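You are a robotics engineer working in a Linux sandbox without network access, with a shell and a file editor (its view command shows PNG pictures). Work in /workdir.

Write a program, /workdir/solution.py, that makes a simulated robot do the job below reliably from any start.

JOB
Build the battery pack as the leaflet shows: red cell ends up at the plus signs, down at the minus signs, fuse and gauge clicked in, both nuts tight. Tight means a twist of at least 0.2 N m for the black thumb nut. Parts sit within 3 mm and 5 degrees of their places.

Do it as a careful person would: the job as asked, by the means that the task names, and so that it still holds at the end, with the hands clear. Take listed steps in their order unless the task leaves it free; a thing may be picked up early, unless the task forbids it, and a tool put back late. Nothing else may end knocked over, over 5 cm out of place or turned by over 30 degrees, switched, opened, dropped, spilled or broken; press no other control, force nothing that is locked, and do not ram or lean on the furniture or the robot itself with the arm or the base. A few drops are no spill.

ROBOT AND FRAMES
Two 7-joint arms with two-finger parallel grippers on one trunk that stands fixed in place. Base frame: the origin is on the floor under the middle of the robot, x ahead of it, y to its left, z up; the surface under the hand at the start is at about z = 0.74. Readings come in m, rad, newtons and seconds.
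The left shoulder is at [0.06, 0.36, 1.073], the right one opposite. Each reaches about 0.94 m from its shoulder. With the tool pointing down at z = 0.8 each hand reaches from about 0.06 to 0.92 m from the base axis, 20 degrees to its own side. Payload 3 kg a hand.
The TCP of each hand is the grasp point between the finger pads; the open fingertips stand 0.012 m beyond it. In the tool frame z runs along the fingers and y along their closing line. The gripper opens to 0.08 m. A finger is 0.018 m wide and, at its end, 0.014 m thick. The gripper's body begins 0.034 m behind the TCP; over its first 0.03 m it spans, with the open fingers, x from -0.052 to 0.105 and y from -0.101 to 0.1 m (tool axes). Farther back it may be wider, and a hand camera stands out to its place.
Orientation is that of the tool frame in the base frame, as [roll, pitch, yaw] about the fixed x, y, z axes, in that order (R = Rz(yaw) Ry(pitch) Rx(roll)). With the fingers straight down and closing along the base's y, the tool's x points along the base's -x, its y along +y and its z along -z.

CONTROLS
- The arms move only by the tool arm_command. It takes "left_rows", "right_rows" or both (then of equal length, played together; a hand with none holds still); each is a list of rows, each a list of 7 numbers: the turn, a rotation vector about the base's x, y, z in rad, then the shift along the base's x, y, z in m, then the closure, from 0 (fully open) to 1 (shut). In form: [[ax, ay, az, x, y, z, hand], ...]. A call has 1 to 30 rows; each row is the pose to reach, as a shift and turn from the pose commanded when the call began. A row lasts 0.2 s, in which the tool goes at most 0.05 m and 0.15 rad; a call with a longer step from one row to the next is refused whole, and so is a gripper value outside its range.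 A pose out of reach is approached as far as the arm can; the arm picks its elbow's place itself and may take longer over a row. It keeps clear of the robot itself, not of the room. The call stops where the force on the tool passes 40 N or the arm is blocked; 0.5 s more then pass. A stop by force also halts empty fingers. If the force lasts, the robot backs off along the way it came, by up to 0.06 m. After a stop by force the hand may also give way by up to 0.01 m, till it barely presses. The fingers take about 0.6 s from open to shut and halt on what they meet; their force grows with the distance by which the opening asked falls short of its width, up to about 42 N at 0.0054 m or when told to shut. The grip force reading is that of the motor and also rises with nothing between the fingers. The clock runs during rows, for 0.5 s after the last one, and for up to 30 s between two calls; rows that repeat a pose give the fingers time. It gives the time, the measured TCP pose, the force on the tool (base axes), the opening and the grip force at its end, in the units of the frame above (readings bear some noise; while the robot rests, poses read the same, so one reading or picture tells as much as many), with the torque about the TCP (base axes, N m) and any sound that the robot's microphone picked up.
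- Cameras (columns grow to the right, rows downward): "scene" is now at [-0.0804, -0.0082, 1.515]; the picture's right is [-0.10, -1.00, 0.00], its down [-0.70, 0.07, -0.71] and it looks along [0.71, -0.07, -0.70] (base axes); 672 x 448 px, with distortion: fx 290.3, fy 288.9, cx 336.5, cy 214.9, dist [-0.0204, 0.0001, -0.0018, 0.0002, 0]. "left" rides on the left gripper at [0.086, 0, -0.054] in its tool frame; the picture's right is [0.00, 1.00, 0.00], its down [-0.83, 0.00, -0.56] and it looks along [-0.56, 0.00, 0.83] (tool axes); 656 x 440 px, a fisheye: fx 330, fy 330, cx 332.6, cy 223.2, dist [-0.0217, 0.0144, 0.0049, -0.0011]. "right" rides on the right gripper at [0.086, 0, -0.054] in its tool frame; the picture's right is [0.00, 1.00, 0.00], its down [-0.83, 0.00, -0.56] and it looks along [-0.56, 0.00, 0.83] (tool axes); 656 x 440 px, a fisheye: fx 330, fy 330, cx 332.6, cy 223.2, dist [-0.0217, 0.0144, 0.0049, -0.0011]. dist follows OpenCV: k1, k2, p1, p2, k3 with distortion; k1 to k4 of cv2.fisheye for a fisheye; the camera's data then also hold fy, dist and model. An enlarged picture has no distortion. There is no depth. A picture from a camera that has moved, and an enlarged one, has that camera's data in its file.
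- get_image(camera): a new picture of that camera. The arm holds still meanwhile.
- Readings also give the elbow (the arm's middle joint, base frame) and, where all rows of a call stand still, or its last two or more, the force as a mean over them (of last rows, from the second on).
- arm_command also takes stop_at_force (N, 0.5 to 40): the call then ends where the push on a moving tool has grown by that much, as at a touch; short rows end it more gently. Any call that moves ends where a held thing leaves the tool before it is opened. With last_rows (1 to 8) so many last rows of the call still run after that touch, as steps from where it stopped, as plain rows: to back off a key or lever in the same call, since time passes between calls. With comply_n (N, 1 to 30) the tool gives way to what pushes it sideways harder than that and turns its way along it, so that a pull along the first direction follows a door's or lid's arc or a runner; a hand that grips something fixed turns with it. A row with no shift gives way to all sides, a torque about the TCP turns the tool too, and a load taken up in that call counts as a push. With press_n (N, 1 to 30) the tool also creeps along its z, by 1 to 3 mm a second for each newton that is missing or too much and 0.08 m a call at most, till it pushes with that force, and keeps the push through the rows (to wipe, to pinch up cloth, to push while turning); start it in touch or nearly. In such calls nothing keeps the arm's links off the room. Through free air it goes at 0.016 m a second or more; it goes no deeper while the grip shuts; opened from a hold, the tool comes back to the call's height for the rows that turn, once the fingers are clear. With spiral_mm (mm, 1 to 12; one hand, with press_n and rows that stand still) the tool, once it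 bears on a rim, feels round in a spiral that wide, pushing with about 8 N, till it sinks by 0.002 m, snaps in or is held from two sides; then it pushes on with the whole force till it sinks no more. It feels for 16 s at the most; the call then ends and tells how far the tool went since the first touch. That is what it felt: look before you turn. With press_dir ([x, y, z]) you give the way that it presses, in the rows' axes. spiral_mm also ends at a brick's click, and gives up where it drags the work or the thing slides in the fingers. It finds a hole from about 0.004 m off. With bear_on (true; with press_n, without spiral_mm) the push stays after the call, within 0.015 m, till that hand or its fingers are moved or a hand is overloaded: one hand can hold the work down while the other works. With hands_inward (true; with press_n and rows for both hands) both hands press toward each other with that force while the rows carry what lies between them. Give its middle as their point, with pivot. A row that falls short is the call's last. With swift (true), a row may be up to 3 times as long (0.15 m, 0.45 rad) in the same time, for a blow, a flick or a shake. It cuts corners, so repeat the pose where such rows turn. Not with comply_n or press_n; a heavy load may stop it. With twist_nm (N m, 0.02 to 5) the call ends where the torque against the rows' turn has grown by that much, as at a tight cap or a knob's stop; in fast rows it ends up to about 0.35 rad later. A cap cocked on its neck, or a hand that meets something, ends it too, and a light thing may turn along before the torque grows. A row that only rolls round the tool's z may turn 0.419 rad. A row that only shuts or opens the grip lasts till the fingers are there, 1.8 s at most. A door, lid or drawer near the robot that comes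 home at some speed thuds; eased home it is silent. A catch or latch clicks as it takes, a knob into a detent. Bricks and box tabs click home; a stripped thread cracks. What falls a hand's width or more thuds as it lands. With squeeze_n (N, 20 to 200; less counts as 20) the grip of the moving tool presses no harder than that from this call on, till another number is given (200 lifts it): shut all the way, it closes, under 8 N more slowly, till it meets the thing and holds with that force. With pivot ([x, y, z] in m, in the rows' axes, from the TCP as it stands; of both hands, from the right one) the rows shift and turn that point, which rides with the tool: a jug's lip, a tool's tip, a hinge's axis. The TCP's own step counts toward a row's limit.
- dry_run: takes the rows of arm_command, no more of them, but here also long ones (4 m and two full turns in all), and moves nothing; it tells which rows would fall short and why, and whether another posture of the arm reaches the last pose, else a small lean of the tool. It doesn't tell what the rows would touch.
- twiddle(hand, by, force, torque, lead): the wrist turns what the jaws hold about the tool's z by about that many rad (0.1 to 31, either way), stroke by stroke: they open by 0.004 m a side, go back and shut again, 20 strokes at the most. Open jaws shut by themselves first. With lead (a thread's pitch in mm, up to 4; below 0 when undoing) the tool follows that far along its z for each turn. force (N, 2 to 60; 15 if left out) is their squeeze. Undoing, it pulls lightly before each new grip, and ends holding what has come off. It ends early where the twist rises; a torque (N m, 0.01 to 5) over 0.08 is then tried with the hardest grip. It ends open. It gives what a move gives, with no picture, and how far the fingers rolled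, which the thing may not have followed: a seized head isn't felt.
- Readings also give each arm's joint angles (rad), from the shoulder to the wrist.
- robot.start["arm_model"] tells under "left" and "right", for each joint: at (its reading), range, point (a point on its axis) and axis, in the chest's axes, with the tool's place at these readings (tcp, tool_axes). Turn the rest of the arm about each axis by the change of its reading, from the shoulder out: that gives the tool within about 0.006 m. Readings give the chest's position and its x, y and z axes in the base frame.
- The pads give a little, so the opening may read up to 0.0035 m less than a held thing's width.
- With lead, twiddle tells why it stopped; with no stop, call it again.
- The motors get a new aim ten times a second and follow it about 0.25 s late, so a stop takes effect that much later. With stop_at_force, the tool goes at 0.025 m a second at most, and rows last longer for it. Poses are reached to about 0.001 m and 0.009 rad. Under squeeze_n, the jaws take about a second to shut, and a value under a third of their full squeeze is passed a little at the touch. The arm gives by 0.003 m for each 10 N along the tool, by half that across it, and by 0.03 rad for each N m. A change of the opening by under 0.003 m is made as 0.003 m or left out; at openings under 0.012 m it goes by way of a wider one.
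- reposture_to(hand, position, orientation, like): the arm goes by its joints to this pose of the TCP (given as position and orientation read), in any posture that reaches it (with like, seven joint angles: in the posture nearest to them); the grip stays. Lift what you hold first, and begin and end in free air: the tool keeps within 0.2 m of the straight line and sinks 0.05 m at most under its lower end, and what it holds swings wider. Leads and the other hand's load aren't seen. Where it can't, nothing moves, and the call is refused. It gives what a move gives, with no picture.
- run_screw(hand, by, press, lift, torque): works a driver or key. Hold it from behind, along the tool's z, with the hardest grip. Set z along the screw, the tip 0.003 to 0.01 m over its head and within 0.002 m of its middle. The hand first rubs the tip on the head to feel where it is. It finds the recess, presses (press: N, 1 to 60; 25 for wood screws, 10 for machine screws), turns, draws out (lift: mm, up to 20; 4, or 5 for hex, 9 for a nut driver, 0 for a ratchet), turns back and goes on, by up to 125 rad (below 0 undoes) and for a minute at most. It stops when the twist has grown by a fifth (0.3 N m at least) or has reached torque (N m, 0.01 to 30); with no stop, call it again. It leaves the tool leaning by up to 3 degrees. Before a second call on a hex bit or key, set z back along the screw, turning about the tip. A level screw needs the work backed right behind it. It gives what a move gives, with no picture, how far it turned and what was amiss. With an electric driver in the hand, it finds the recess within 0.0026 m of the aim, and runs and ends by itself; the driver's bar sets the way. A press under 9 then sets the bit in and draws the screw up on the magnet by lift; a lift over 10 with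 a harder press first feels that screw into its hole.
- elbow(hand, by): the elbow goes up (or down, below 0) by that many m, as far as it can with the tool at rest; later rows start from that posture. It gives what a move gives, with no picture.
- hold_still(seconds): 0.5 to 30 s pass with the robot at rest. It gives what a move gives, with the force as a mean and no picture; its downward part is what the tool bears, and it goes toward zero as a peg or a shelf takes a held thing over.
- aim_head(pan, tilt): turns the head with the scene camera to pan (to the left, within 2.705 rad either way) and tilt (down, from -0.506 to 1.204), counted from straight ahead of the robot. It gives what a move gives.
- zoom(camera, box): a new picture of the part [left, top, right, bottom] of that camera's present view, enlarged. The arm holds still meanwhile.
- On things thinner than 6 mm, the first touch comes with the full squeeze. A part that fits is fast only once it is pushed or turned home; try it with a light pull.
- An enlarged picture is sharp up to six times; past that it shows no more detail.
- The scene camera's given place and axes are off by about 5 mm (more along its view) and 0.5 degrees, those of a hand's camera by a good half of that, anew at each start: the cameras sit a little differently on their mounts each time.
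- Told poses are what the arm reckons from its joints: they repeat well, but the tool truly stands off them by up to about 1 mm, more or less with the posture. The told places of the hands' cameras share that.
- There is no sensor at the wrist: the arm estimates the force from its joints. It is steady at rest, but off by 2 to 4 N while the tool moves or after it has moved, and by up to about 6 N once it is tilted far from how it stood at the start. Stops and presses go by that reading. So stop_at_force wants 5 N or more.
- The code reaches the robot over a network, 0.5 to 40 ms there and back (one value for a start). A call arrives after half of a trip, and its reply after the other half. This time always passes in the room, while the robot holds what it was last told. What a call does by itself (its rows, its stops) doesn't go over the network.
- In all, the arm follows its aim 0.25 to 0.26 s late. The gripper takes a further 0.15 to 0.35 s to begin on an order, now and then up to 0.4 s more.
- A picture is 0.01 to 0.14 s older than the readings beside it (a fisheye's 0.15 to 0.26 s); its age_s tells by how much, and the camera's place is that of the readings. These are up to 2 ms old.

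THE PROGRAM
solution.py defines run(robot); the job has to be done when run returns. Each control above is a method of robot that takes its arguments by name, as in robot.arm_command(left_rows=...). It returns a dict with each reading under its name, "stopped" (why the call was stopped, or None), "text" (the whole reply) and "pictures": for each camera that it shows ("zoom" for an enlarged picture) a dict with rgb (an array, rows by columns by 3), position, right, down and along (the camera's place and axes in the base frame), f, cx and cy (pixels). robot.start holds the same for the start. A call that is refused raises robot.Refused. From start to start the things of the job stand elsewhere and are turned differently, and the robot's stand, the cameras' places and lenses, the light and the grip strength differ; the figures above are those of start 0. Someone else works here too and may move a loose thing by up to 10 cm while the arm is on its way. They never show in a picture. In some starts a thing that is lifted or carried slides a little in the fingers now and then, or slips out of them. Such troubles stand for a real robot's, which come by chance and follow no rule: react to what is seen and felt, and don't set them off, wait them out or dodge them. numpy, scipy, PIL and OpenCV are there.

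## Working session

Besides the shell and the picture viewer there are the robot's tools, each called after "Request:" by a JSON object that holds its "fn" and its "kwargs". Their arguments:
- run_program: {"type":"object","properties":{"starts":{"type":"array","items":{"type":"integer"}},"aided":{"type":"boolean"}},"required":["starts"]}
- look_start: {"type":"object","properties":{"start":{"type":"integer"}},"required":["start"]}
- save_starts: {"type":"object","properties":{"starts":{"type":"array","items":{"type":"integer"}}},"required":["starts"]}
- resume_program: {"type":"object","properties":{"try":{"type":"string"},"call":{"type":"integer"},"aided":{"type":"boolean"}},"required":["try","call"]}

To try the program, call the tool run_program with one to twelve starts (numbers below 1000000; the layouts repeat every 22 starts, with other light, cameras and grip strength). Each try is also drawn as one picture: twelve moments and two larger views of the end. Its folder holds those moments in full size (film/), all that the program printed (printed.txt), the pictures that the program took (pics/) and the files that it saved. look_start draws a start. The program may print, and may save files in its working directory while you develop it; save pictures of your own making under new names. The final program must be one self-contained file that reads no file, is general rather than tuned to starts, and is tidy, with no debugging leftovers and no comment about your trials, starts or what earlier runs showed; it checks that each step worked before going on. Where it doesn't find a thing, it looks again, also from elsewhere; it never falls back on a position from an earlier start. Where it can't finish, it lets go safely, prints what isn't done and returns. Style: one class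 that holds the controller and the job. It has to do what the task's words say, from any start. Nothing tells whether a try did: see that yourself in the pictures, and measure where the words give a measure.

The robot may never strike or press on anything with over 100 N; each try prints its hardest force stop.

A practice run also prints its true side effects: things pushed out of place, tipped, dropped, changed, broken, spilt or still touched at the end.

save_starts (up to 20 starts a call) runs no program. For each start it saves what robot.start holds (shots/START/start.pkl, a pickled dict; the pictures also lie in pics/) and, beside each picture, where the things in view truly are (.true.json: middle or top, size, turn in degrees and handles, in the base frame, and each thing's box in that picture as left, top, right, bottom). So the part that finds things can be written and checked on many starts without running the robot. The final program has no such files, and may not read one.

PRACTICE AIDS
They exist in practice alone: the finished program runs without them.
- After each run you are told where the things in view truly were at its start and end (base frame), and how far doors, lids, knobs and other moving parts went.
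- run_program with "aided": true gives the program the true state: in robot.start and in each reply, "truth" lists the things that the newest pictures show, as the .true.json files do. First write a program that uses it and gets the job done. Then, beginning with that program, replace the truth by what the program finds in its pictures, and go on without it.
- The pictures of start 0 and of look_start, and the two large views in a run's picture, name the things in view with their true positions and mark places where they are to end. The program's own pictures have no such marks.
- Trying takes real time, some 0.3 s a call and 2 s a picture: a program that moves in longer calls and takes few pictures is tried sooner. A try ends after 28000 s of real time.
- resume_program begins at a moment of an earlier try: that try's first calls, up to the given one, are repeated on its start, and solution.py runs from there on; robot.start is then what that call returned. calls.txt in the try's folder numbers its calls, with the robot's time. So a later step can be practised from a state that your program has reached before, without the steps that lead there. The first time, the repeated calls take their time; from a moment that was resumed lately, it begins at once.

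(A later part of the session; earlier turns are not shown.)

```bash
cd /workdir && ls && wc -l src/* && cat src/a_head.py src/b_shapes.py
```

```text
__pycache__
bak
build.py
d1.py
d2.py
d3.py
dev_tail.py
dimfit.py
dims.py
drop.py
e1.py
e2.py
e3.py
e_1.py
ed.py
ex.py
full.py
g1.py
lg.py
lo.sh
lv.py
m1.py
m2.py
m3.py
m4.py
mont.py
o1.py
o2.py
o3.py
o4.py
o5.py
o6.py
o7.py
o8.py
off.py
p1.py
p2.py
p3.py
p4.py
p5.py
p6.py
p7.py
pics
q1.py
q2.py
q3.py
q4.py
q5.py
q6.py
q7.py
q8.py
q9.py
runs
s1.py
shots
solution.py
src
st.py
start0
surveys.pkl
t1.py
t11.py
t12.py
t13.py
t2.py
t3.py
t4.py
t5.py
t6.py
t7.py
t8.py
t9.py
tr.py
tri.py
v
vf.py
vl.py
vp.py
vq.py
vu.py
w1.py
w2.py
w3.py
w4.py
w5.py
w6.py
w7.py
w8.py
w9.py
   187 src/a_head.py
   193 src/b_shapes.py
   363 src/c_robot.py
   155 src/d_vision.py
   326 src/e_survey.py
   138 src/f_plan.py
   177 src/g_handle.py
   175 src/h_plug.py
   220 src/i_job.py
     4 src/z_run.py
  1938 total
"""Builds the battery pack of the leaflet with two arms, guided by shape models of its parts."""

from itertools import product

import cv2
import numpy as np
from scipy import ndimage
from scipy.optimize import least_squares
from scipy.spatial import ConvexHull, cKDTree
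from scipy.spatial.transform import Rotation

MM = 1e-3
DEG = np.pi / 180
X, Y, Z = np.eye(3)
DOWN = np.diag([-1.0, 1.0, -1.0])

# An edge is sought where one of these mixes of log(R, G, B) falls from its inside to its outside.
ANY, DARK, LIGHT, GREEN, YELLOW, WARM, BLUE, TEAL, RED = range(9)
MIXES = np.array([[0, 0, 0], [-.33, -.33, -.33], [.33, .33, .33], [-.6, 1, -.4], [.5, .5, -1],
                  [1, 0, -1], [-1, 0, 1], [-1, 1, 0], [1, -1, 0]], np.float32)


def turn(vector):
    return Rotation.from_rotvec(vector).as_matrix()


def turn_of(matrix):
    return Rotation.from_matrix(matrix[..., :3, :3]).as_rotvec()


def pose(position=(0, 0, 0), axes=np.eye(3)):
    """One frame, or many if several positions or axes are given."""
    result = np.zeros(np.broadcast_shapes(np.shape(position)[:-1], np.shape(axes)[:-2]) + (4, 4))
    result[..., :3, :3], result[..., :3, 3], result[..., 3, 3] = axes, position, 1
    return result


def spun(degrees):
    """Frames turned about z."""
    return pose(axes=turn(np.multiply.outer(np.multiply(degrees, DEG), Z)))


def inverse(frame):
    return pose(-frame[:3, :3].T @ frame[:3, 3], frame[:3, :3].T)


def carry(frame, points):
    if frame.ndim == 2:
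        return points @ frame[:3, :3].T + frame[:3, 3]
    return points @ frame[:, :3, :3].transpose(0, 2, 1) + frame[:, None, :3, 3]


def shifted(frame, shift):
    return pose(frame[..., :3, 3] + shift, frame[..., :3, :3])


def nudged(frame, change, about=None):
    """The frame shifted by change[:3] and turned by change[3:], at its own origin or in the frame about."""
    about = pose(frame[:3, 3]) if about is None else about
    return about @ pose(change[:3], turn(change[3:])) @ inverse(about) @ frame


def spreads(values):
    """Shifts in mm and turns in degrees, three of each by turns, in m and rad."""
    return np.multiply(values, np.resize(np.repeat([MM, DEG], 3), len(values)))


def unit(vectors):
    return vectors / (np.linalg.norm(vectors, axis=-1, keepdims=True) + 1e-12)


def oblong(length, width, z, at=(0, 0), radius=0.0):
    """A level rectangle with round corners, counterclockwise, in mm."""
    points = []
    for quarter, corner in enumerate([(1, 1), (-1, 1), (-1, -1), (1, -1)]):
        middle = np.add(at, np.multiply(corner, (length / 2 - radius, width / 2 - radius)))
        for angle in (quarter + np.linspace(0, 1, 4 if radius else 1)) * np.pi / 2:
            points.append([*(middle + radius * np.array([np.cos(angle), np.sin(angle)])), z])
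    return np.array(points)


def circle(diameter, z, at=(0, 0), sides=32):
    angle = np.arange(sides) * 2 * np.pi / sides
    return np.stack([at[0] + diameter / 2 * np.cos(angle), at[1] + diameter / 2 * np.sin(angle),
                     np.full(sides, z)], 1)


def block(length, width, low, high, at=(0, 0), radius=0.0, bevel=0.0):
    inner = (length - 2 * bevel, width - 2 * bevel)
    rings = [oblong(*inner, z, at, radius) for z in (low, high)]
    if bevel:
        rings += [oblong(*size, z, at) for z in (low + bevel, high - bevel)
                  for size in ((length, inner[1]), (inner[0], width))]
    return np.vstack(rings)


def rod(diameter, low, high, at=(0, 0), sides=32):
    return np.vstack([circle(diameter, z, at, sides) for z in (low, high)])


def upright(loop, y):
    """A level loop stood up on the wall at y, facing away from the origin."""
    stood = np.stack([loop[:, 0], np.full(len(loop), y), loop[:, 1]], 1)
    return stood if y < 0 else stood[::-1]


def girth(points):
    return np.median(np.ptp(points, axis=0)) * MM


def shape(solids, marks=(), bands=(), spacing=2.0):
    """A model from convex solids (corners, outline mix, crease mix), flat marks (loop, mix)
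    and the edges of bands round its z axis (loop, the way out of the band, mix)."""
    planes, corners, lines = [], [], []
    for points, rim, crease in solids:
        hull = ConvexHull(points)
        planes.append(np.unique(hull.equations.round(6), axis=0) * [1, 1, 1, MM])
        corners.append(points[hull.vertices] * MM)
        for face, neighbours in enumerate(hull.neighbors):
            for skipped, other in enumerate(neighbours):
                one, two = hull.equations[face, :3], hull.equations[other, :3]
                if other > face and one @ two < 0.9999 and rim is not None:
                    start, end = points[np.delete(hull.simplices[face], skipped)]
                    sharp = crease is not None and one @ two < 0.5
                    lines.append((start, end, one, two, one + two, rim, crease if sharp else -1, girth(points)))
    for loop, mix in marks:
        following = np.roll(loop, -1, axis=0)
        normal = unit(np.cross(loop, following).sum(0))
        lines += [(start, end, normal, normal, np.cross(end - start, normal), -1, mix, girth(loop))
                  for start, end in zip(loop, following)]
    for loop, out, mix in bands:
        for start, end in zip(loop, np.roll(loop, -1, axis=0)):
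            normal = unit((start + end) * [1, 1, 0])
            lines.append((start, end, normal, normal, out, -1, mix, girth(loop)))
    samples = []
    for start, end, *rest in lines:
        length = np.linalg.norm(end - start)
        count = max(1, round(length / spacing))
        samples += [((start + (end - start) * (k + 0.5) / count) * MM, (end - start) / length, *rest,
                     length / count / spacing) for k in range(count)]
    names = ("point", "tangent", "face1", "face2", "out", "rim", "crease", "girth", "weight")
    model = {name: np.array(column) for name, column in zip(names, zip(*samples))}
    return dict(model, planes=planes, corners=corners, extent=np.vstack(corners))


def fluted(model, count, depth):
    """The model with a groove of this depth in each of the sides of its first solid, whose outline is dark."""
    points, planes = model["point"], model["planes"][0]
    wave = abs(np.cos(count / 2 * np.arctan2(points[:, 1], points[:, 0]))) ** 3 * (model["rim"] == DARK)
    points -= depth * MM * wave[:, None] * unit(points * [1, 1, 0])
    planes[:, 3] += 1.1 * depth * MM * np.linalg.norm(planes[:, :2], axis=1)
    return model


def skin(solids, spacing):
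    """Points spread over the surfaces of convex solids (corners in m), their corners among them."""
    points = [np.vstack(solids)]
    for corners in solids:
        for a, b, c in corners[ConvexHull(corners).simplices]:
            count = int(2 * max(np.linalg.norm(side) for side in (b - a, c - a, c - b)) / spacing) + 1
            one, two = (share.ravel() / count for share in np.indices((count + 1, count + 1)))
            points.append((a + one[:, None] * (b - a) + two[:, None] * (c - a))[one + two <= 1.001])
    points = np.vstack(points)
    first = np.unique(np.floor(points / spacing), axis=0, return_index=True)[1]
    return points[np.union1d(first, np.arange(sum(map(len, solids))))]


def widened(heights, reach):
    return cv2.dilate(heights, cv2.getStructuringElement(cv2.MORPH_ELLIPSE, (2 * reach + 1,) * 2))


def attitude(swing, yaw):
    """Tool axes: straight down with that yaw, then leant by the level rotation vector swing."""
    return turn(swing) @ turn(np.multiply.outer(yaw, Z)) @ DOWN


def swing_and_yaw(tool):
    across = np.cross(-Z, tool[:3, 2])
    swing = unit(across) * np.arctan2(np.linalg.norm(across), -tool[2, 2])
    level = turn(-swing) @ tool[:3, :3] @ DOWN
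    return swing, np.arctan2(level[1, 0], level[0, 0])


def wrapped(angle):
    return (angle + np.pi) % (2 * np.pi) - np.pi


# The kit, in mm. In each part's own frame x points right and y back as the leaflet shows it, z up.
POSTS = [(-62, 0), (62, 0)]
PEGS = [(-24, 0), (24, 0)]
PLUS_SLOTS = [(x, y) for x in (-36, 12) for y in (12, -12)]
MINUS_SLOTS = [(x, y) for x in (-12, 36) for y in (12, -12)]
FOAMS = [(x, y) for x in (-173, -227, -281, -335) for y in (-125, -63)]
FOAM_TOP = 22
FUSE_STAND = (165, -36.3, 9.4)
FUSE_SOCKET, GAUGE_SOCKET, SOCKET_TOP = (-34, -10), (34, -11), 10.6
SOCKETS = dict(fuse=FUSE_SOCKET, gauge=GAUGE_SOCKET)
PINS = [(2.54 * k, 3) for k in range(-3, 4)] + [(-7.62, -3), (-5.08, -3)]
BLADES = [(-4.6, 0), (4.6, 0)]
MAT_TOP = 0.748
WALL = 0.65      # the hands stay within so many m to the right of the holder, as the table ends at a wall
FLIPPED, ON_BACK, ON_FRONT = (pose(axes=turn(X * angle * DEG)) for angle in (180, -90, 90))
FACES = np.array([pose(), FLIPPED, ON_BACK, ON_FRONT, ON_BACK @ spun(90), ON_BACK @ spun(-90)])
SEATS = dict(holder=0, cell=38.4, frame=59.5, link=71, board=80.6, fuse=91.2, gauge=91.2, hood=78.5, nut=110.5)
STEPS = [("holder", "holder", [(0, 0)], pose()),
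         ("cells with the red end up", "cell", PLUS_SLOTS, pose()),
         ("cells with the red end down", "cell", MINUS_SLOTS, FLIPPED),
         ("frame", "frame", [(0, 0)], pose()), ("link plates", "link", PEGS, pose()),
         ("board", "board", [(0, 0)], pose()), ("fuse", "fuse", [FUSE_SOCKET], pose()),
         ("gauge", "gauge", [GAUGE_SOCKET], pose()), ("hood", "hood", [(0, 0)], pose()),
         ("thumb nuts", "nut", POSTS, pose())]
LOPSIDED = ("holder", "board", "hood")   # these look much the same, but are not, when turned end for end
FASTENERS = ("fuse", "gauge", "nut")     # these are home only once they have clicked or are tight
THREAD = 6.2     # how far a nut runs down its post, at 1 mm a turn

STROKE = 120     # by how many degrees a nut is turned with one grip
ARC = np.linspace(0, STROKE, 17)
PLAY = 8 * MM    # by how much the jaws open wider than what they take
HOP = 3.0        # the cost of setting a part down on the way, against those of grips and postures

# The hand, in mm in the tool's frame; a finger as it stands when shut.
CAMERA_AXES = np.array([[0, 1, 0], [-0.83, 0, -0.56], [-0.56, 0, 0.83]])
FINGER = [np.vstack([oblong(13, 14, 12, (0, 7)), block(18, 14, -6, 9.5, (0, 7))]),
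          np.vstack([oblong(18, 6, -6, (0, 11)), block(21, 15.5, -37, -27, (0, 18.75))])]
PALM = [np.vstack([oblong(34, 180, -35), oblong(42, 204, -46), oblong(64, 204, -103)]),
        block(20, 30, -78, -44, (-42, 0)), block(24, 22, -21, 1) @ CAMERA_AXES + [86, 0, -54],
        np.vstack([oblong(9, 10, -61, (85, 0)), oblong(9, 10, -84, (28, 0))]),
        rod(100, -160, -103, sides=12), rod(150, -260, -170, sides=12)]
# The wrist and the forearm as balls of this radius, at so many m along the wrist's hinge and along the forearm.
BALL, BALLS = 0.05, np.array([(0, 0), (0.04, 0), (0.08, 0), (0.08, -0.06), (0.08, -0.12), (0, -0.12)])


def make_models():
    holder = shape(
        [(block(150, 64, 0, 6, radius=4), None, None), (block(104, 56, 6, 38, radius=5), DARK, ANY),
         (block(16, 15.6, 6, 15.5, (66, -20), bevel=1), YELLOW, None)]
        + [(rod(10.9, 6, 59, at, 24), DARK, ANY) for at in POSTS]
        + [(np.vstack([rod(5.8, 59, 115, at, 24), circle(3, 117, at, 24)]), ANY, None) for at in POSTS],
        [(circle(19, 38, at), DARK) for at in PLUS_SLOTS + MINUS_SLOTS]
        + [(upright(oblong(17.2, 17.3, 0, (x, 23.8), 2), -28), mix)
           for slots, mix in ((PLUS_SLOTS, RED), (MINUS_SLOTS, LIGHT)) for x, _ in slots[::2]])
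    mat = shape([(block(768, 329, -8, 0, (0, -25), 8), None, None)],
                [(oblong(762.7, 323.4, 0, (0, -25), 6), YELLOW), (oblong(757.8, 317.8, 0, (0, -25), 4), BLUE)],
                spacing=10)
    stand = shape([(block(27, 14, -9, 0, radius=0.8), WARM, None)], [(oblong(6.1, 1.7, 0, at), DARK) for at in BLADES],
                  spacing=1)
    rails = shape([(block(30, 16, 0, 9.4, (232, -36)), WARM, None)]
                  + [(block(6.3, 40, 0, 8, (x, -120)), WARM, None) for x in (191, 281)])
    foam = shape([(block(27.8, 27.8, 0, FOAM_TOP, radius=3), WARM, LIGHT)], [(circle(19.5, FOAM_TOP), DARK)],
                 spacing=1.5)
    cell = shape([(np.vstack([rod(18.4, -31.8, 31.3), rod(17, -32.5, 32)]), TEAL, None)],
                 [(circle(15.2, 32), RED), (circle(7.4, 32.05, sides=16), BLUE), (circle(14, -32.5)[::-1], RED)],
                 [(circle(18.41, 26), Z, RED), (circle(18.41, 21), -Z, RED)])
    frame = shape(
        [(block(144, 54, 0, 10, radius=4.7), ANY, LIGHT)] + [(rod(14, 10, 21, at, 24), ANY, None) for at in POSTS]
        + [(np.vstack([block(7, 7, 10, 17.5, at), oblong(4, 4, 20.2, at)]), ANY, None) for at in PEGS],
        [(circle(19.6, 10, at), ANY) for at in PLUS_SLOTS + MINUS_SLOTS]
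        + [(circle(7, 21, at, 16), DARK) for at in POSTS])
    link = shape([(block(43, 43, 0, 1.5, radius=6), WARM, None), (block(18, 18, 1.5, 9.5, radius=2), ANY, ANY)],
                 [(oblong(7.7, 7.7, 9.5), DARK)], spacing=1.5)
    board = shape(
        [(block(140, 50, 0, 1.6, radius=3), GREEN, None), (block(22, 30, 1.6, 14.6), ANY, None),
         (block(24, 11.1, 1.6, SOCKET_TOP, FUSE_SOCKET, 1), DARK, ANY),
         (block(28, 13, 1.6, SOCKET_TOP, GAUGE_SOCKET, 1), DARK, ANY)],
        [(circle(14.1, 1.6, at), WARM) for at in POSTS] + [(circle(6.9, 1.6, at, 16), BLUE) for at in POSTS]
        + [(oblong(5.9, 1.4, SOCKET_TOP, np.add(FUSE_SOCKET, at)), DARK) for at in BLADES]
        + [(oblong(1.4, 1.4, SOCKET_TOP, np.add(GAUGE_SOCKET, at)), DARK) for at in PINS])
    fuse = shape([(block(18.3, 4.5, 0, 10.2, bevel=0.3), BLUE, None),
                  (block(19.3, 5.3, 9.6, 12.4, bevel=0.5), BLUE, None)]
                 + [(block(5.25, 0.7, -7, 0.3, at), ANY, None) for at in BLADES],
                 [(oblong(1.5, 1.6, 12.45, (x, 0)), WARM) for x in (7.2, -7.2)], spacing=0.8)
    case = np.vstack([oblong(28 - 2 * inset, 12.9 - 2 * inset, z, radius=0.3 if inset else 0.9)
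                      for inset, z in ((1.2, 0), (0, 1.2), (0, 11.7), (1.2, 12.9))])
    gauge = shape([(case, DARK, None)] + [(block(0.8, 0.8, -6.9, 0.3, at), ANY, None) for at in PINS],
                  [(oblong(3.9, 8.2, 13.1, (5 * k - 10, 0)), mix)
                   for k, mix in enumerate((RED, WARM, GREEN, GREEN, GREEN))], spacing=1.2)
    hood = shape([(block(148, 58, 0, 32, radius=4), YELLOW, ANY)],
                 [(circle(6.8, 32, at, 16), DARK) for at in POSTS]
                 + [(oblong(55.8, 29.8, 32, (-16, 0)), DARK), (oblong(29.6, 13.7, 32, (34, -11), 1.5), DARK)])
    lobes = circle(1, 0, sides=72) * np.resize(23.45 - 1.15 * np.cos(np.arange(6) * np.pi / 3), (72, 1)) + 17.1 * Z
    knob = carry(spun(15), np.vstack([rod(26.25, 6.5, 16.1, sides=12), circle(24.6, 17.1, sides=12)]))
    nut = fluted(shape([(knob, DARK, None), (rod(15, 0, 6.5), WARM, None)], [(lobes, ANY)], spacing=1.1), 12, 0.7)
    lean = turn(X * 62 * DEG).T
    leaflet = shape([(np.vstack([oblong(420, 297, 0, (0, 148.5)) @ lean, oblong(420, 170, -2, (0, 86))]), LIGHT, None)],
                    [(oblong(133, 52.5, 0.1, (127.5, 45.8), 3) @ lean, YELLOW),
                     (oblong(50, 26.5, 0.1, (113, 44.8)) @ lean, DARK)], spacing=6)
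    socket = shape([(block(26, 12, -9, 0), DARK, ANY)], spacing=1.5)
    return dict(leaflet=leaflet, holder=holder, mat=mat, stand=stand, rails=rails, foam=foam, socket=socket, cell=cell,
                frame=frame, link=link, board=board, fuse=fuse, gauge=gauge, hood=hood, nut=nut)


def pinches(point, closing, width, leans, cost=0.0, up=Z, lifts=(0,), rolls=(0,), sides=(1, -1)):
    """Ways to hold a part, as (tool frame in the part's frame, width, cost).

    The pads close along closing, centred over point, their lowest corners level with it or lifts higher."""
    result = []
    for lift, lean, roll, side in product(lifts, leans, rolls, sides):
        along = turn(side * closing * lean * DEG) @ -up
        axes = np.stack([np.cross(side * closing, along), side * closing, along], 1) @ turn(X * roll * DEG)
        pad = np.vstack([oblong(size, width + 4, z - 3) for size, z in ((13, 12), (18, 9.5))]) @ axes.T
        centre = point + up * (lift - (pad @ up).min()) - 3 * axes[:, 2]
        result.append((pose(centre * MM, axes), width * MM,
                       cost + 0.3 * lift + 0.4 * (lean / 30) ** 2 + (roll / 8) ** 2))
    return result


def snatches(corners, up, low, leans, rolls=(0,), angles=range(0, 180, 15)):
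    """Rough ways to hold these corners from any side, good enough to move a part to a better place."""
    result = []
    for angle in angles:
        closing = turn(up * angle * DEG) @ X
        across = np.cross(up, closing)
        reach = corners @ closing
        ends = [(corners[abs(reach - end) < 1.5] @ across).mean() for end in (reach.min(), reach.max())]
        point = closing * (reach.min() + reach.max()) / 2 + across * np.mean(ends) + up * low
        skew = min(abs(ends[0] - ends[1]) / np.ptp(reach), 1)
        result += pinches(point, closing, np.ptp(reach), leans, 3 * skew, up, rolls=rolls)
    return result


def make_kinds(models):
    """For each kind of part: how many there are, its symmetry, the ways it rests, its colours,
    the things that are of a like colour, and its grips."""
    leans = (0, 7, -7, 14, -14, 22, -22, 30, -30, 38, -38, 46, -46)
    steep = (0, 15, -15, 30, -30, 40, -40, 45, -45, 50, -50)
    level, dark = [pose()], (0, -0.5, -0.5)
    darks = ("holder", "board", "hood", "nut", "gauge", "leaflet")
    warms = ("link", "hood", "foam", "stand", "rails", "leaflet")
    return dict(
        holder=dict(
            count=1, turns=1, rests=level, colours=[(dark, 0.45, 0.3)], like=darks,
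            firm=[grip for at in POSTS for grip in pinches((*at, 92), X, 5.8, leans[:7])],
            touch=[grip for closing in spun(np.arange(-40, 41, 10))[:, :3, 1]
                   for grip in pinches((0, 0, 42), closing, 0, leans[:7])]),
        hood=dict(
            count=1, turns=1, rests=level, colours=[((0.5, 0.5, -1), 0.8, 0.4)], like=("link", "leaflet"),
            firm=[grip for x in (0, 20, -20, 38, -38, 55, -55)
                  for grip in pinches((x, 0, 18), Y, 58, leans, abs(x) / 50)],
            rough=[grip for roll in (6, 12, 17)
                   for grip in pinches((0, 0, 3 + roll / 4), Y, 58 + roll / 3, steep[:5], rolls=(roll, -roll))]),
        board=dict(
            count=1, turns=1, rests=level, colours=[((-0.6, 1, -0.4), 0.14, 0.25)], like=("cell",),
            firm=pinches((0, 0, 3.5), Y, 30, leans) + pinches((0, 6, 5), X, 22, leans, 2)
            + [grip for x in (30, -30, 50, -50) for grip in pinches((x, 0, -3), Y, 50, leans, 2 + abs(x) / 50)]),
        frame=dict(
            count=1, turns=2, rests=level, colours=[((1, 0, 0), 0.3, 0.35)], like=warms,
            firm=[grip for x in (0, 20, 40, 58) for grip in pinches((x, 0, 2.5), Y, 54, leans, x / 50)]
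            + [grip for closing in (X, Y) for grip in pinches((24, 0, 11), closing, 7, leans, 3)]),
        cell=dict(
            count=8, turns=24, rests=[pose(), FLIPPED], stands=level + list(spun(np.arange(0, 360, 45)) @ ON_BACK),
            nests=[(32.5, pose()), (32.5, FLIPPED)],
            lifts=(22, 25, 29), colours=[((-1, 1, 0), 0.12, 0.1)], like=("cell", "board"),
            firm=[grip for up in (Z, -Z) for lean in leans
                  for grip in pinches(up * (12.5 - abs(lean) / 12), Y, 18.4, [lean], up=up, sides=[1])],
            weak=[grip for z in (15, -15) for grip in pinches((-7, 0, z), Y, 18.4, (38, -38, 45, -45), up=X)],
            rough=[grip for z, skew in product(range(-28, 29, 2), range(-16, 17, 4))
                   for grip in pinches((-6, 0, z), turn(X * skew * DEG) @ Y, 18.4 + abs(skew) / 4,
                                       (0,) if skew else (0, 20, -20), (z / 22) ** 2 + abs(skew) / 8, X)]),
        link=dict(
            count=2, turns=4, rests=level, colours=[((1, 0, -1), 0.6, 0.35)], like=warms,
            firm=pinches((0, 0, 2.7), Y, 18, leans, lifts=(0, 2), sides=[1]),
            rough=snatches(models["link"]["corners"][1] / MM, Z, 2.5, range(-48, 49, 6), (0, 8, -8),
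                           range(0, 90, 15))),
        fuse=dict(
            count=1, turns=2, rests=[ON_FRONT, ON_BACK], colours=[((-1, 0, 1), 0.25, 0.25)], like=("cell",),
            firm=pinches((0, 0, 2.5), Y, 5, leans[:9], sides=[1]),
            weak=pinches(9 * Z - 1.7 * Y, X, 18.6, np.outer((1, -1), (0, 15, 30, 34, 40, 46, 50, 53)).ravel(), up=Y),
            rough=snatches(np.vstack(models["fuse"]["corners"][:2]) / MM, Y, -1.7, leans[5:], angles=range(-45, 46, 15))),
        nut=dict(
            count=2, turns=12, rests=level, lifts=(THREAD,), colours=[(dark, 0.45, 0.5)], like=darks,
            firm=pinches((0, 0, 4), Y, 25.2, leans, sides=[1])),
        gauge=dict(
            count=1, turns=1, rests=[ON_FRONT], stands=[ON_FRONT, ON_BACK], nests=[(FOAM_TOP, pose())],
            colours=[(dark, 0.45, 0.45), ((0.7, 0.3, -1), 0.75, 0.03)], like=darks,
            firm=pinches((0, 0, 3), Y, 13, leans[:9]),
            weak=[grip for up in (Y, -Y) for grip in pinches(13 * Z - 5 * up, X, 28, steep, up=up, lifts=(0, 2, 4))],
            rough=[grip for up in (Y, -Y) for low in (-5, -1)
                   for grip in snatches(models["gauge"]["extent"] / MM, up, low, steep[:7])]))
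```

```bash
cd /workdir && cat src/f_plan.py src/h_plug.py
```

```text
    # ------------------------------------------------------------ planning hops

    def handling(self, kind, grips, places, relief, rise=0.05, sweep=0):
        """What it costs to hold a part at each place, and the tool's pose there, by hand, place and grip.

        With sweep, the hand must be able to turn the part through that many degrees there."""
        tools = places[:, None, None] @ self.kinds[kind]["spins"] @ grips["frames"][:, None]
        cost = np.full((2,) + tools.shape[:3], np.inf)
        down = tools[..., 2, 2] < -0.55
        for side, hand in enumerate(self.SIDES):
            cost[side][down] = np.maximum(*(self.strain(hand, shifted(tools[down], up * Z), relief)
                                            for up in (0, rise)))
        some = np.isfinite(cost).any(0)
        openings = np.broadcast_to(grips["widths"][:, None] + PLAY, some.shape)
        cost[:, some] += self.crowding(relief, tools[some], openings[some])
        cost = ndimage.maximum_filter1d(cost, 1 + sweep * self.kinds[kind]["turns"] // 360, mode="wrap")
        place, grip = np.indices(tools.shape[:2])
        return cost.min(-1), tools[place, grip, cost.argmin(-1)]

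    def taking(self, part, grips, relief):
        """Like handling, where the part lies; what has failed before costs more."""
        cost, tools = self.handling(part["kind"], grips, part["place"][None], relief)
        for tool in part["failed"]:
            cost += 2 * np.exp(-np.linalg.norm(tools - tool, axis=(-2, -1)) / 0.3)
        return cost + grips["costs"], tools

    def clearings(self, kind, rests, relief, count=8):
        """Free places on the mat, clear of the holder's own, where a part can rest in one of these ways."""
        facts = self.kinds[kind]
        turns = self.holder @ spun(np.arange(0, 360 / facts["turns"], 30))
        level = np.uint8(abs(relief[0] - self.holder[2, 3]) < 1.5 * MM)
        grid = np.mgrid[-360:361:10, -170:121:10, 0:1].reshape(3, -1).T * MM
        spots = carry(self.holder, grid[(abs(grid[:, 0]) > 0.13) | (grid[:, 1] < -0.07)])
        room = self.height(cv2.distanceTransform(level, cv2.DIST_L2, 5), spots) * MM
        score = np.minimum(room, facts["radius"] + 0.04) - 0.12 * np.linalg.norm(spots[:, :2] - (0.62, 0), axis=1)
        chosen = []
        for _ in range(count):
            chosen.append(spots[score.argmax()])
            score[np.linalg.norm(spots - chosen[-1], axis=1) < 0.17 / np.sqrt(count)] = -1
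        places = np.concatenate([
            pose(np.array(chosen)[:, None] - carry(rest, self.models[kind]["extent"])[:, 2].min() * Z,
                 (turns @ rest)[:, :3, :3]).reshape(-1, 4, 4) for rest in rests])
        on_mat = (self.height(self.floor, carry(places, facts["skin"])) > self.holder[2, 3] - 2 * MM).all(1)
        apart = (abs(carry(inverse(self.holder) @ places, facts["skin"])[..., :2]) > (0.085, 0.042)).any(2).all(1)
        return places[on_mat & apart & (self.gap(relief[5 if kind == "holder" else 14], places, facts["skin"]) > -1.5 * MM)]

    def nests(self, kind, relief):
        """Places in the foam blocks or the fuse's stand where a part stays upright, each with a cost."""
        if kind == "fuse":
            return [(self.spot(*FUSE_STAND) @ pose(-4 * MM * Z, turn(X * tilt * DEG)) @ pose(7 * MM * Z), abs(tilt) / 4)
                    for tilt in (0, 3, -3, 6, -6)]
        facts = self.kinds[kind]
        empty = [at for at in FOAMS if self.height(relief[14], self.spot(*at)[:3, 3]) < self.holder[2, 3] + 0.024]
        return [(self.spot(*at, z) @ turned @ rest, 0) for (z, rest), at, turned
                in product(facts.get("nests", ()), empty, spun(np.arange(0, 360 / facts["turns"], 30)))]

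    def askew(self, kind, places):
        """By how many degrees a part at each of these places is tilted from the nearest of its proper rests."""
        facts = self.kinds[kind]
        ups = (np.array(facts["rests"] + facts.get("stands", []))[:, None] @ facts["spins"])[..., 2, :3]
        return np.arccos(np.clip((places[..., 2, :3] @ ups.reshape(-1, 3).T).max(-1), -1, 1)) / DEG

    def grabs(self, part):
        """Rough grips across and along a part, whichever way round it lies."""
        kind, axes = part["kind"], pose(axes=part["place"][:3, :3])
        corners, level = carry(axes, self.models[kind]["extent"]) / MM, self.middle(kind, axes)[2] / MM
        angle = cv2.minAreaRect(np.float32(corners[:, :2]))[2]
        return self.sift(kind, [(inverse(axes) @ frame, width, cost + 0.2 * abs(depth - 5))
                                for depth in (8, 5, 3, 1) for frame, width, cost in snatches(
                                    corners, Z, level - depth, (0, 15, -15, 30, -30, 40, -40, 48, -48),
                                    angles=(angle, angle + 90))])

    def turn_over(self, part):
        """A hop that lays a fallen part on a free spot, as nearly the right way up as the hand can turn it."""
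        kind, relief, grips = part["kind"], self.relief([part]), self.grabs(part)
        first, takes = self.taking(part, grips, relief)
        spots = np.unique(self.clearings(kind, [pose()], relief)[:, :2, 3], axis=0)
        yaws, leans = np.mgrid[-180:180:30, -54:55:9].reshape(2, -1) * DEG
        attitudes = pose(axes=turn(np.outer(yaws, Z)) @ turn(np.outer(leans, Y)) @ DOWN)
        options = []
        for side, _, grip in zip(*np.nonzero(np.isfinite(first))):
            hand, hold = list(self.SIDES)[side], inverse(part["place"]) @ takes[side, 0, grip]
            places = attitudes @ inverse(hold)
            tilts = self.askew(kind, places)
            places, tilts = places[tilts < tilts.min() + 12], tilts[tilts < tilts.min() + 12]
            lowest = carry(places, self.models[kind]["extent"])[..., 2].min(1)
            for spot, drop in product(spots[::2], (0, 0.007, 0.015, 0.025)):
                stages = shifted(places, np.append(spot, self.holder[2, 3] + drop) - np.outer(lowest, Z))
                costs = sum(self.strain(hand, shifted(stages @ hold, up * Z), relief) for up in (0, 0.05))
                costs += first[side, 0, grip] + np.maximum(0, tilts - 10) / 3 + 150 * drop
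                options += [(cost, hand, grip, hold, stage) for cost, stage in zip(costs, stages) if cost < np.inf]
        for cost, hand, grip, hold, stage in sorted(options, key=lambda option: option[0])[:8000]:
            if self.crowding(relief, (stage @ hold)[None], grips["widths"][[grip]] + PLAY)[0] < np.inf:
                return dict(part=part, hand=hand, width=grips["widths"][grip], rough=True, cost=cost + 4 * HOP,
                            take=part["place"] @ hold, place=stage, purpose="stage")
        return None

    def plan(self, part, goals, penalties=0.0, aside=None):
        """The best next hop of a part on its way to one of the goals; None if there is no way.

        With aside, which tells the places that may be used, the hop ends on a stage in any case."""
        kind, facts, relief = part["kind"], self.kinds[part["kind"]], self.relief([part])
        grips = facts["grips"]
        first, takes = self.taking(part, grips, relief)
        rough = "rough" in facts and first.min() > 2 * HOP
        ends, puts = self.handling(kind, grips, goals, relief, *((0.03, STROKE) if kind == "nut" else (0.07, 0)))
        ends += np.reshape(penalties, (-1, 1)) + np.where(grips["weak"], np.inf, 0)
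        purposes = ["goal"] * len(goals)
        if aside or (first + ends).min() > HOP:
            stands = facts.get("stands", facts["rests"])
            clearings = self.clearings(kind, stands, relief, 900 if kind == "holder" else 24 if aside else 8)
            stages, prices = map(np.array, zip(*[(place, kind == "cell") for place in clearings] + self.nests(kind, relief)))
            nests = np.arange(len(stages)) >= len(clearings)
            stops, rests = self.handling(kind, grips, stages, relief)
            onward = np.full((len(stages), 1), np.inf)
            for _ in range(3):
                ending = np.concatenate([ends, stops + onward], 1).min(1, keepdims=True)
                onward = (HOP + prices + (stops + grips["costs"] + ending).min((0, 2)))[:, None]
            if aside:
                onward = np.where(aside(stages)[:, None], np.minimum(onward, 30), np.inf)
            if rough:
                best = np.argsort(self.taking(part, facts["rough"], relief)[0].min((0, 1)))[:60]
                grips, onward[nests] = {name: column[best] for name, column in facts["rough"].items()}, np.inf
                first, takes = self.taking(part, grips, relief)
                stops, rests = self.handling(kind, grips, stages, relief)
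            direct = not (aside or rough)
            purposes = purposes * direct + ["nest" if nest else "stage" for nest in nests]
            ends = np.concatenate([ends] * direct + [stops + onward], 1)
            puts = np.concatenate([puts] * direct + [rests], 1)
        total = first + ends
        if not np.isfinite(total).any():
            return None
        side, place, grip = np.unravel_index(total.argmin(), total.shape)
        take, put = takes[side, 0, grip], puts[side, place, grip]
        return dict(part=part, hand=list(self.SIDES)[side], width=grips["widths"][grip], rough=rough, cost=total.min(),
                    take=take, place=put @ inverse(take) @ part["place"], purpose=purposes[place])


    # ------------------------------------------------------------ plugging in

    def distance(self, hand, tools):
        """How near a hand comes to the other one at each of these poses."""
        other = self.OTHER[hand]
        points = np.vstack([self.finger_points(0.08), self.finger_points(0.0), self.palm_skin])[::3]
        tree = cKDTree(carry(self.tool(other), points))
        return tree.query(carry(tools, points), distance_upper_bound=0.2)[0].min(1)

    def insight(self, model, place, view, others):
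        """How firmly a view fixes a model's shifts (by mm) and turns (by degrees), as an information matrix."""
        line = self.outline(model, place, view, others)
        slopes = np.stack([((self.pixels(view, carry(nudged(place, change), line["point"])) - line["pixel"])
                            * line["normal"]).sum(1) for change in np.diag(spreads(np.ones(6)))], 1)
        return slopes.T @ (slopes * line["weight"][:, None])

    def watch(self, hand, seat):
        """Brings the free hand to where its camera adds most to the view of the hand that holds a plug."""
        other, (part, grip), view = self.OTHER[hand], self.held[hand], self.snap(hand, seat[:3, 3], 0.03)
        model, place, relief = self.models[part["kind"]], view["tool"] @ inverse(grip), self.relief([part])
        others = self.around(seat[:3, 3], part, 0.25)
        known = self.insight(model, place, view, others) + np.diag([1, 1, 1, 0.1, 0.1, 0.1])
        tips = np.array([[1, 0, 0, 0, -0.12, 0], [0, 1, 0, 0.12, 0, 0], [0, 0, 0, 0, 0, 0.12]])
        options = []
        for distance in (0.2, 0.27, 0.35):
            tools, costs = self.viewpoints(other, seat[:3, 3], distance, relief, 48)
            tools, costs = tools[np.isfinite(costs)], costs[np.isfinite(costs)]
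            for tool, cost, gap in zip(tools, costs, self.distance(other, tools)):
                if gap > 0.05:
                    eye = dict(view, pose=self.eye(other, tool), f=2000, centre=np.zeros(2))
                    eye["centre"] = 328 - self.pixels(eye, seat[:3, 3])
                    doubt = np.linalg.inv(known + self.insight(model, place, eye, others))
                    slots = self.outline(self.models["socket"], seat, eye, others + [(model, place)])
                    options.append((0.15 * cost + 0.5 * np.log(np.trace(tips @ doubt @ tips.T)) - slots["seen"], tool))
        for _, tool in sorted(options, key=lambda option: option[0])[:20]:
            poses = self.route(other, tool, relief, 0.08)
            if poses and self.distance(other, np.array(poses)).min() > 0.04:
                self.closure[other] = 0.0
                self.follow(other, poses)
                return True
        return False

    def line_up(self, hand, base, socket, hands):
        """Measures the held plug and the thing it goes into with these hands' cameras.

        Returns the tool's pose at which the plug is home."""
        part, grip = self.held[hand]
        model, tool, about = self.models[part["kind"]], self.tool(hand), pose((base["place"] @ socket)[:3, 3])
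        views = [self.snap(eye, about[:3, 3] + 6 * MM * Z, 0.028) for eye in hands]
        plug = tool @ inverse(grip)

        def scene(values):
            sights = []
            for view in views:
                error = nudged(pose(), values[12:] * (view["hand"] != hand), about)
                below = (self.models[base["kind"]], error @ nudged(base["place"], values[:6], about))
                above = (model, error @ nudged(plug, values[6:12]))
                fingers = [(screen, error @ where) for screen, where in views[0]["screens"]]
                sights += [(*below, view, [above, self.item(self.the("holder"))] + fingers), (*above, view, [below] + fingers)]
            return sights

        spread = spreads((1, 1, 1, 0.5, 0.5, 0.5, 1.5, 1.5, 1.5, 3, 3, 3, 1.5, 1.5, 1.5, 0.2, 0.2, 0.2))
        sight, best = unit(plug[:3, 3] - views[0]["pose"][:3, 3]), (0.0, np.zeros(18))
        for pitch, slide in product((0, 10, -10), (0, 3, -3, 6, -6)) if len(views) > 1 else [(0, 0)]:
            if best[0] < 0.75:
                guess = nudged(shifted(plug, slide * MM * sight), pitch * DEG * np.append(0 * Y, Y), tool)
                start = np.pad(np.append((guess - plug)[:3, 3], turn_of(guess @ inverse(plug))), 6)
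                values, share = self.adjust(scene, spread, np.array([3, 2, 1.4, 1, 0.6, 0.4, 0.4]) * MM, start)
                shares = [self.fit(model, place, [view], others, [0.05] * 6, 0.4)[1]
                          for _, place, view, others in scene(values)[1::2]]
                best = max(best, (np.mean(shares) * (share > 0.4) - 10 * np.linalg.norm(values[6:9]), values),
                           key=lambda fit: fit[0])
        self.held[hand] = (part, inverse(nudged(plug, best[1][6:12])) @ tool)
        base["place"] = nudged(base["place"], best[1][:6], about)
        return base["place"] @ socket @ self.held[hand][1]

    def feed(self, hand, home, start, firmly):
        """Steps the tool straight down toward home; firmly, until the plug snaps in. Returns whether it is in.

        The board rocks if the push strays toward its front, so the arm's sideways give is made good at each step."""
        give = 0.15 * MM * (Z + home[:3, 2] * home[2, 2]) * [1, 1, 0]
        unloaded, trim = self.force(hand)[2], (self.aim[hand] - home)[:3, 3] * [1, 1, 0]
        height, load, off, free = start, 0.0, self.tool(hand)[:3, 3] - home[:3, 3], start
        while load < (24 if firmly else 4) and height > (-22 if firmly else -0.5) * MM:
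            trim += 0.5 * (0.4 * MM * self.holder[:3, 1] * (firmly and load > 3) - off) * [1, 1, 0]
            if self.play(hand, [shifted(home, trim + height * Z - give * max(0, load - 2))] * 2) or self.now.get("heard"):
                break
            load, off = self.force(hand)[2] - unloaded, self.tool(hand)[:3, 3] - home[:3, 3]
            height -= (0.8 if load < 5 else 1.3) * MM
            free = off[2] if load < 5.5 else free
            if load > 14 and free - off[2] < 0.5 * MM:
                break
        return "snap" in str(self.now.get("heard")) if firmly else self.tool(hand)[2, 3] < home[2, 3] + 1.5 * MM

    def plug(self, hand, base, socket):
        """Puts the held plug into the board or the stand, at the place socket in that thing's frame."""
        kind, firmly = self.held[hand][0]["kind"], base["kind"] == "board"
        clear = (10 if firmly else 7) * MM
        self.hover(hand, base["place"] @ socket)
        self.glide(hand, shifted(self.line_up(hand, base, socket, [hand]), (clear + 4 * MM) * Z), 0.01, rest=2)
        hands = [hand] + [self.OTHER[hand]] * self.watch(hand, base["place"] @ socket)
        for _ in range(4):
            for _ in range(2):
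                home = self.line_up(hand, base, socket, hands)
                self.glide(hand, shifted(home, clear * Z), 5 * MM, rest=2)
                self.settle(hand)
            if self.feed(hand, home, clear - 0.8 * MM, firmly):
                return
            self.glide(hand, shifted(home, clear * Z), 2 * MM, rest=2)
        raise RuntimeError(f"the {kind} does not go into the {base['kind']}")

    # ------------------------------------------------------------ screwing on

    @staticmethod
    def helix(tools, turned):
        """The poses of a stroke that begins when the nut has gone so many degrees down its thread."""
        return shifted(tools, -np.outer(np.clip((turned + ARC) / 360, 0, THREAD - 1), MM * Z))

    def start_nut(self, hand, place):
        """Sets the held nut on its post; returns the tool's poses for a stroke about that."""
        view, height = self.hover(hand, place @ spun(STROKE / 2))
        place = self.drift(hand, view, self.item(self.the("holder")), place[:3, 3]) @ place
        tools = place @ spun(STROKE / 2 - ARC) @ self.held[hand][1]
        self.glide(hand, shifted(tools[0], height * Z), 0.02, rest=1)
        self.settle(hand)
        for _ in range(2):
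            above = self.lower(hand, shifted(tools[0], -4 * MM * Z), MM, 5) - 4 * MM
            if above < MM:
                break
        if above < -2.5 * MM:
            raise RuntimeError("the nut has missed its post")
        return shifted(tools, (above - 0.8 * MM) * Z)

    def regrip(self, hand, poses, opening):
        """Opens the jaws round a nut, goes along the poses and shuts them on it again."""
        self.let_go(hand, opening)
        self.play(hand, poses)
        self.set_jaws(hand, 0)
        if self.opening(hand) < 0.02:
            self.set_jaws(hand, opening)
            raise RuntimeError("the nut has fallen off its post")

    def progress(self, hand, poses):
        return np.linalg.norm(poses - self.tool(hand), axis=(1, 2)).argmin()

    def screw_on(self, hand, place, opening):
        """Turns the held nut onto its post, stroke by stroke, until it is tight; one that binds is taken off."""
        tools = self.start_nut(hand, place)
        held, turned, stalls = self.held[hand], 0.0, 0
        for stroke in range(34):
            poses = self.helix(tools, turned)
            stop = self.play(hand, poses[1:], twist_nm=0.3 if stroke < 26 else 0.23)
            reached = self.progress(hand, poses)
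            turned += ARC[reached]
            stalls = stalls + 1 if "torque" in str(stop) and ARC[reached] < 40 else 0
            if stalls == 3:
                break
            self.regrip(hand, poses[reached::-1], opening)
        if stalls < 3 or turned < 360 * (THREAD - 1):
            self.unscrew(hand, tools, turned, opening)
            self.held[hand] = held
            raise RuntimeError("the nut did not run down its thread")

    def unscrew(self, hand, tools, turned, opening):
        """Turns a nut back until it follows a light pull."""
        for stroke in range(1, 25):
            left = min(turned, 360 * THREAD) - stroke * STROKE
            poses = self.helix(tools, left)
            self.regrip(hand, poses[self.progress(hand, poses):], opening)
            self.play(hand, poses[-2::-1])
            if left < 30 and not self.glide(hand, shifted(tools[0], 0.012 * Z), MM, stop_at_force=6):
                return
        self.set_jaws(hand, opening)
        raise TimeoutError("a nut is stuck on its post")
```

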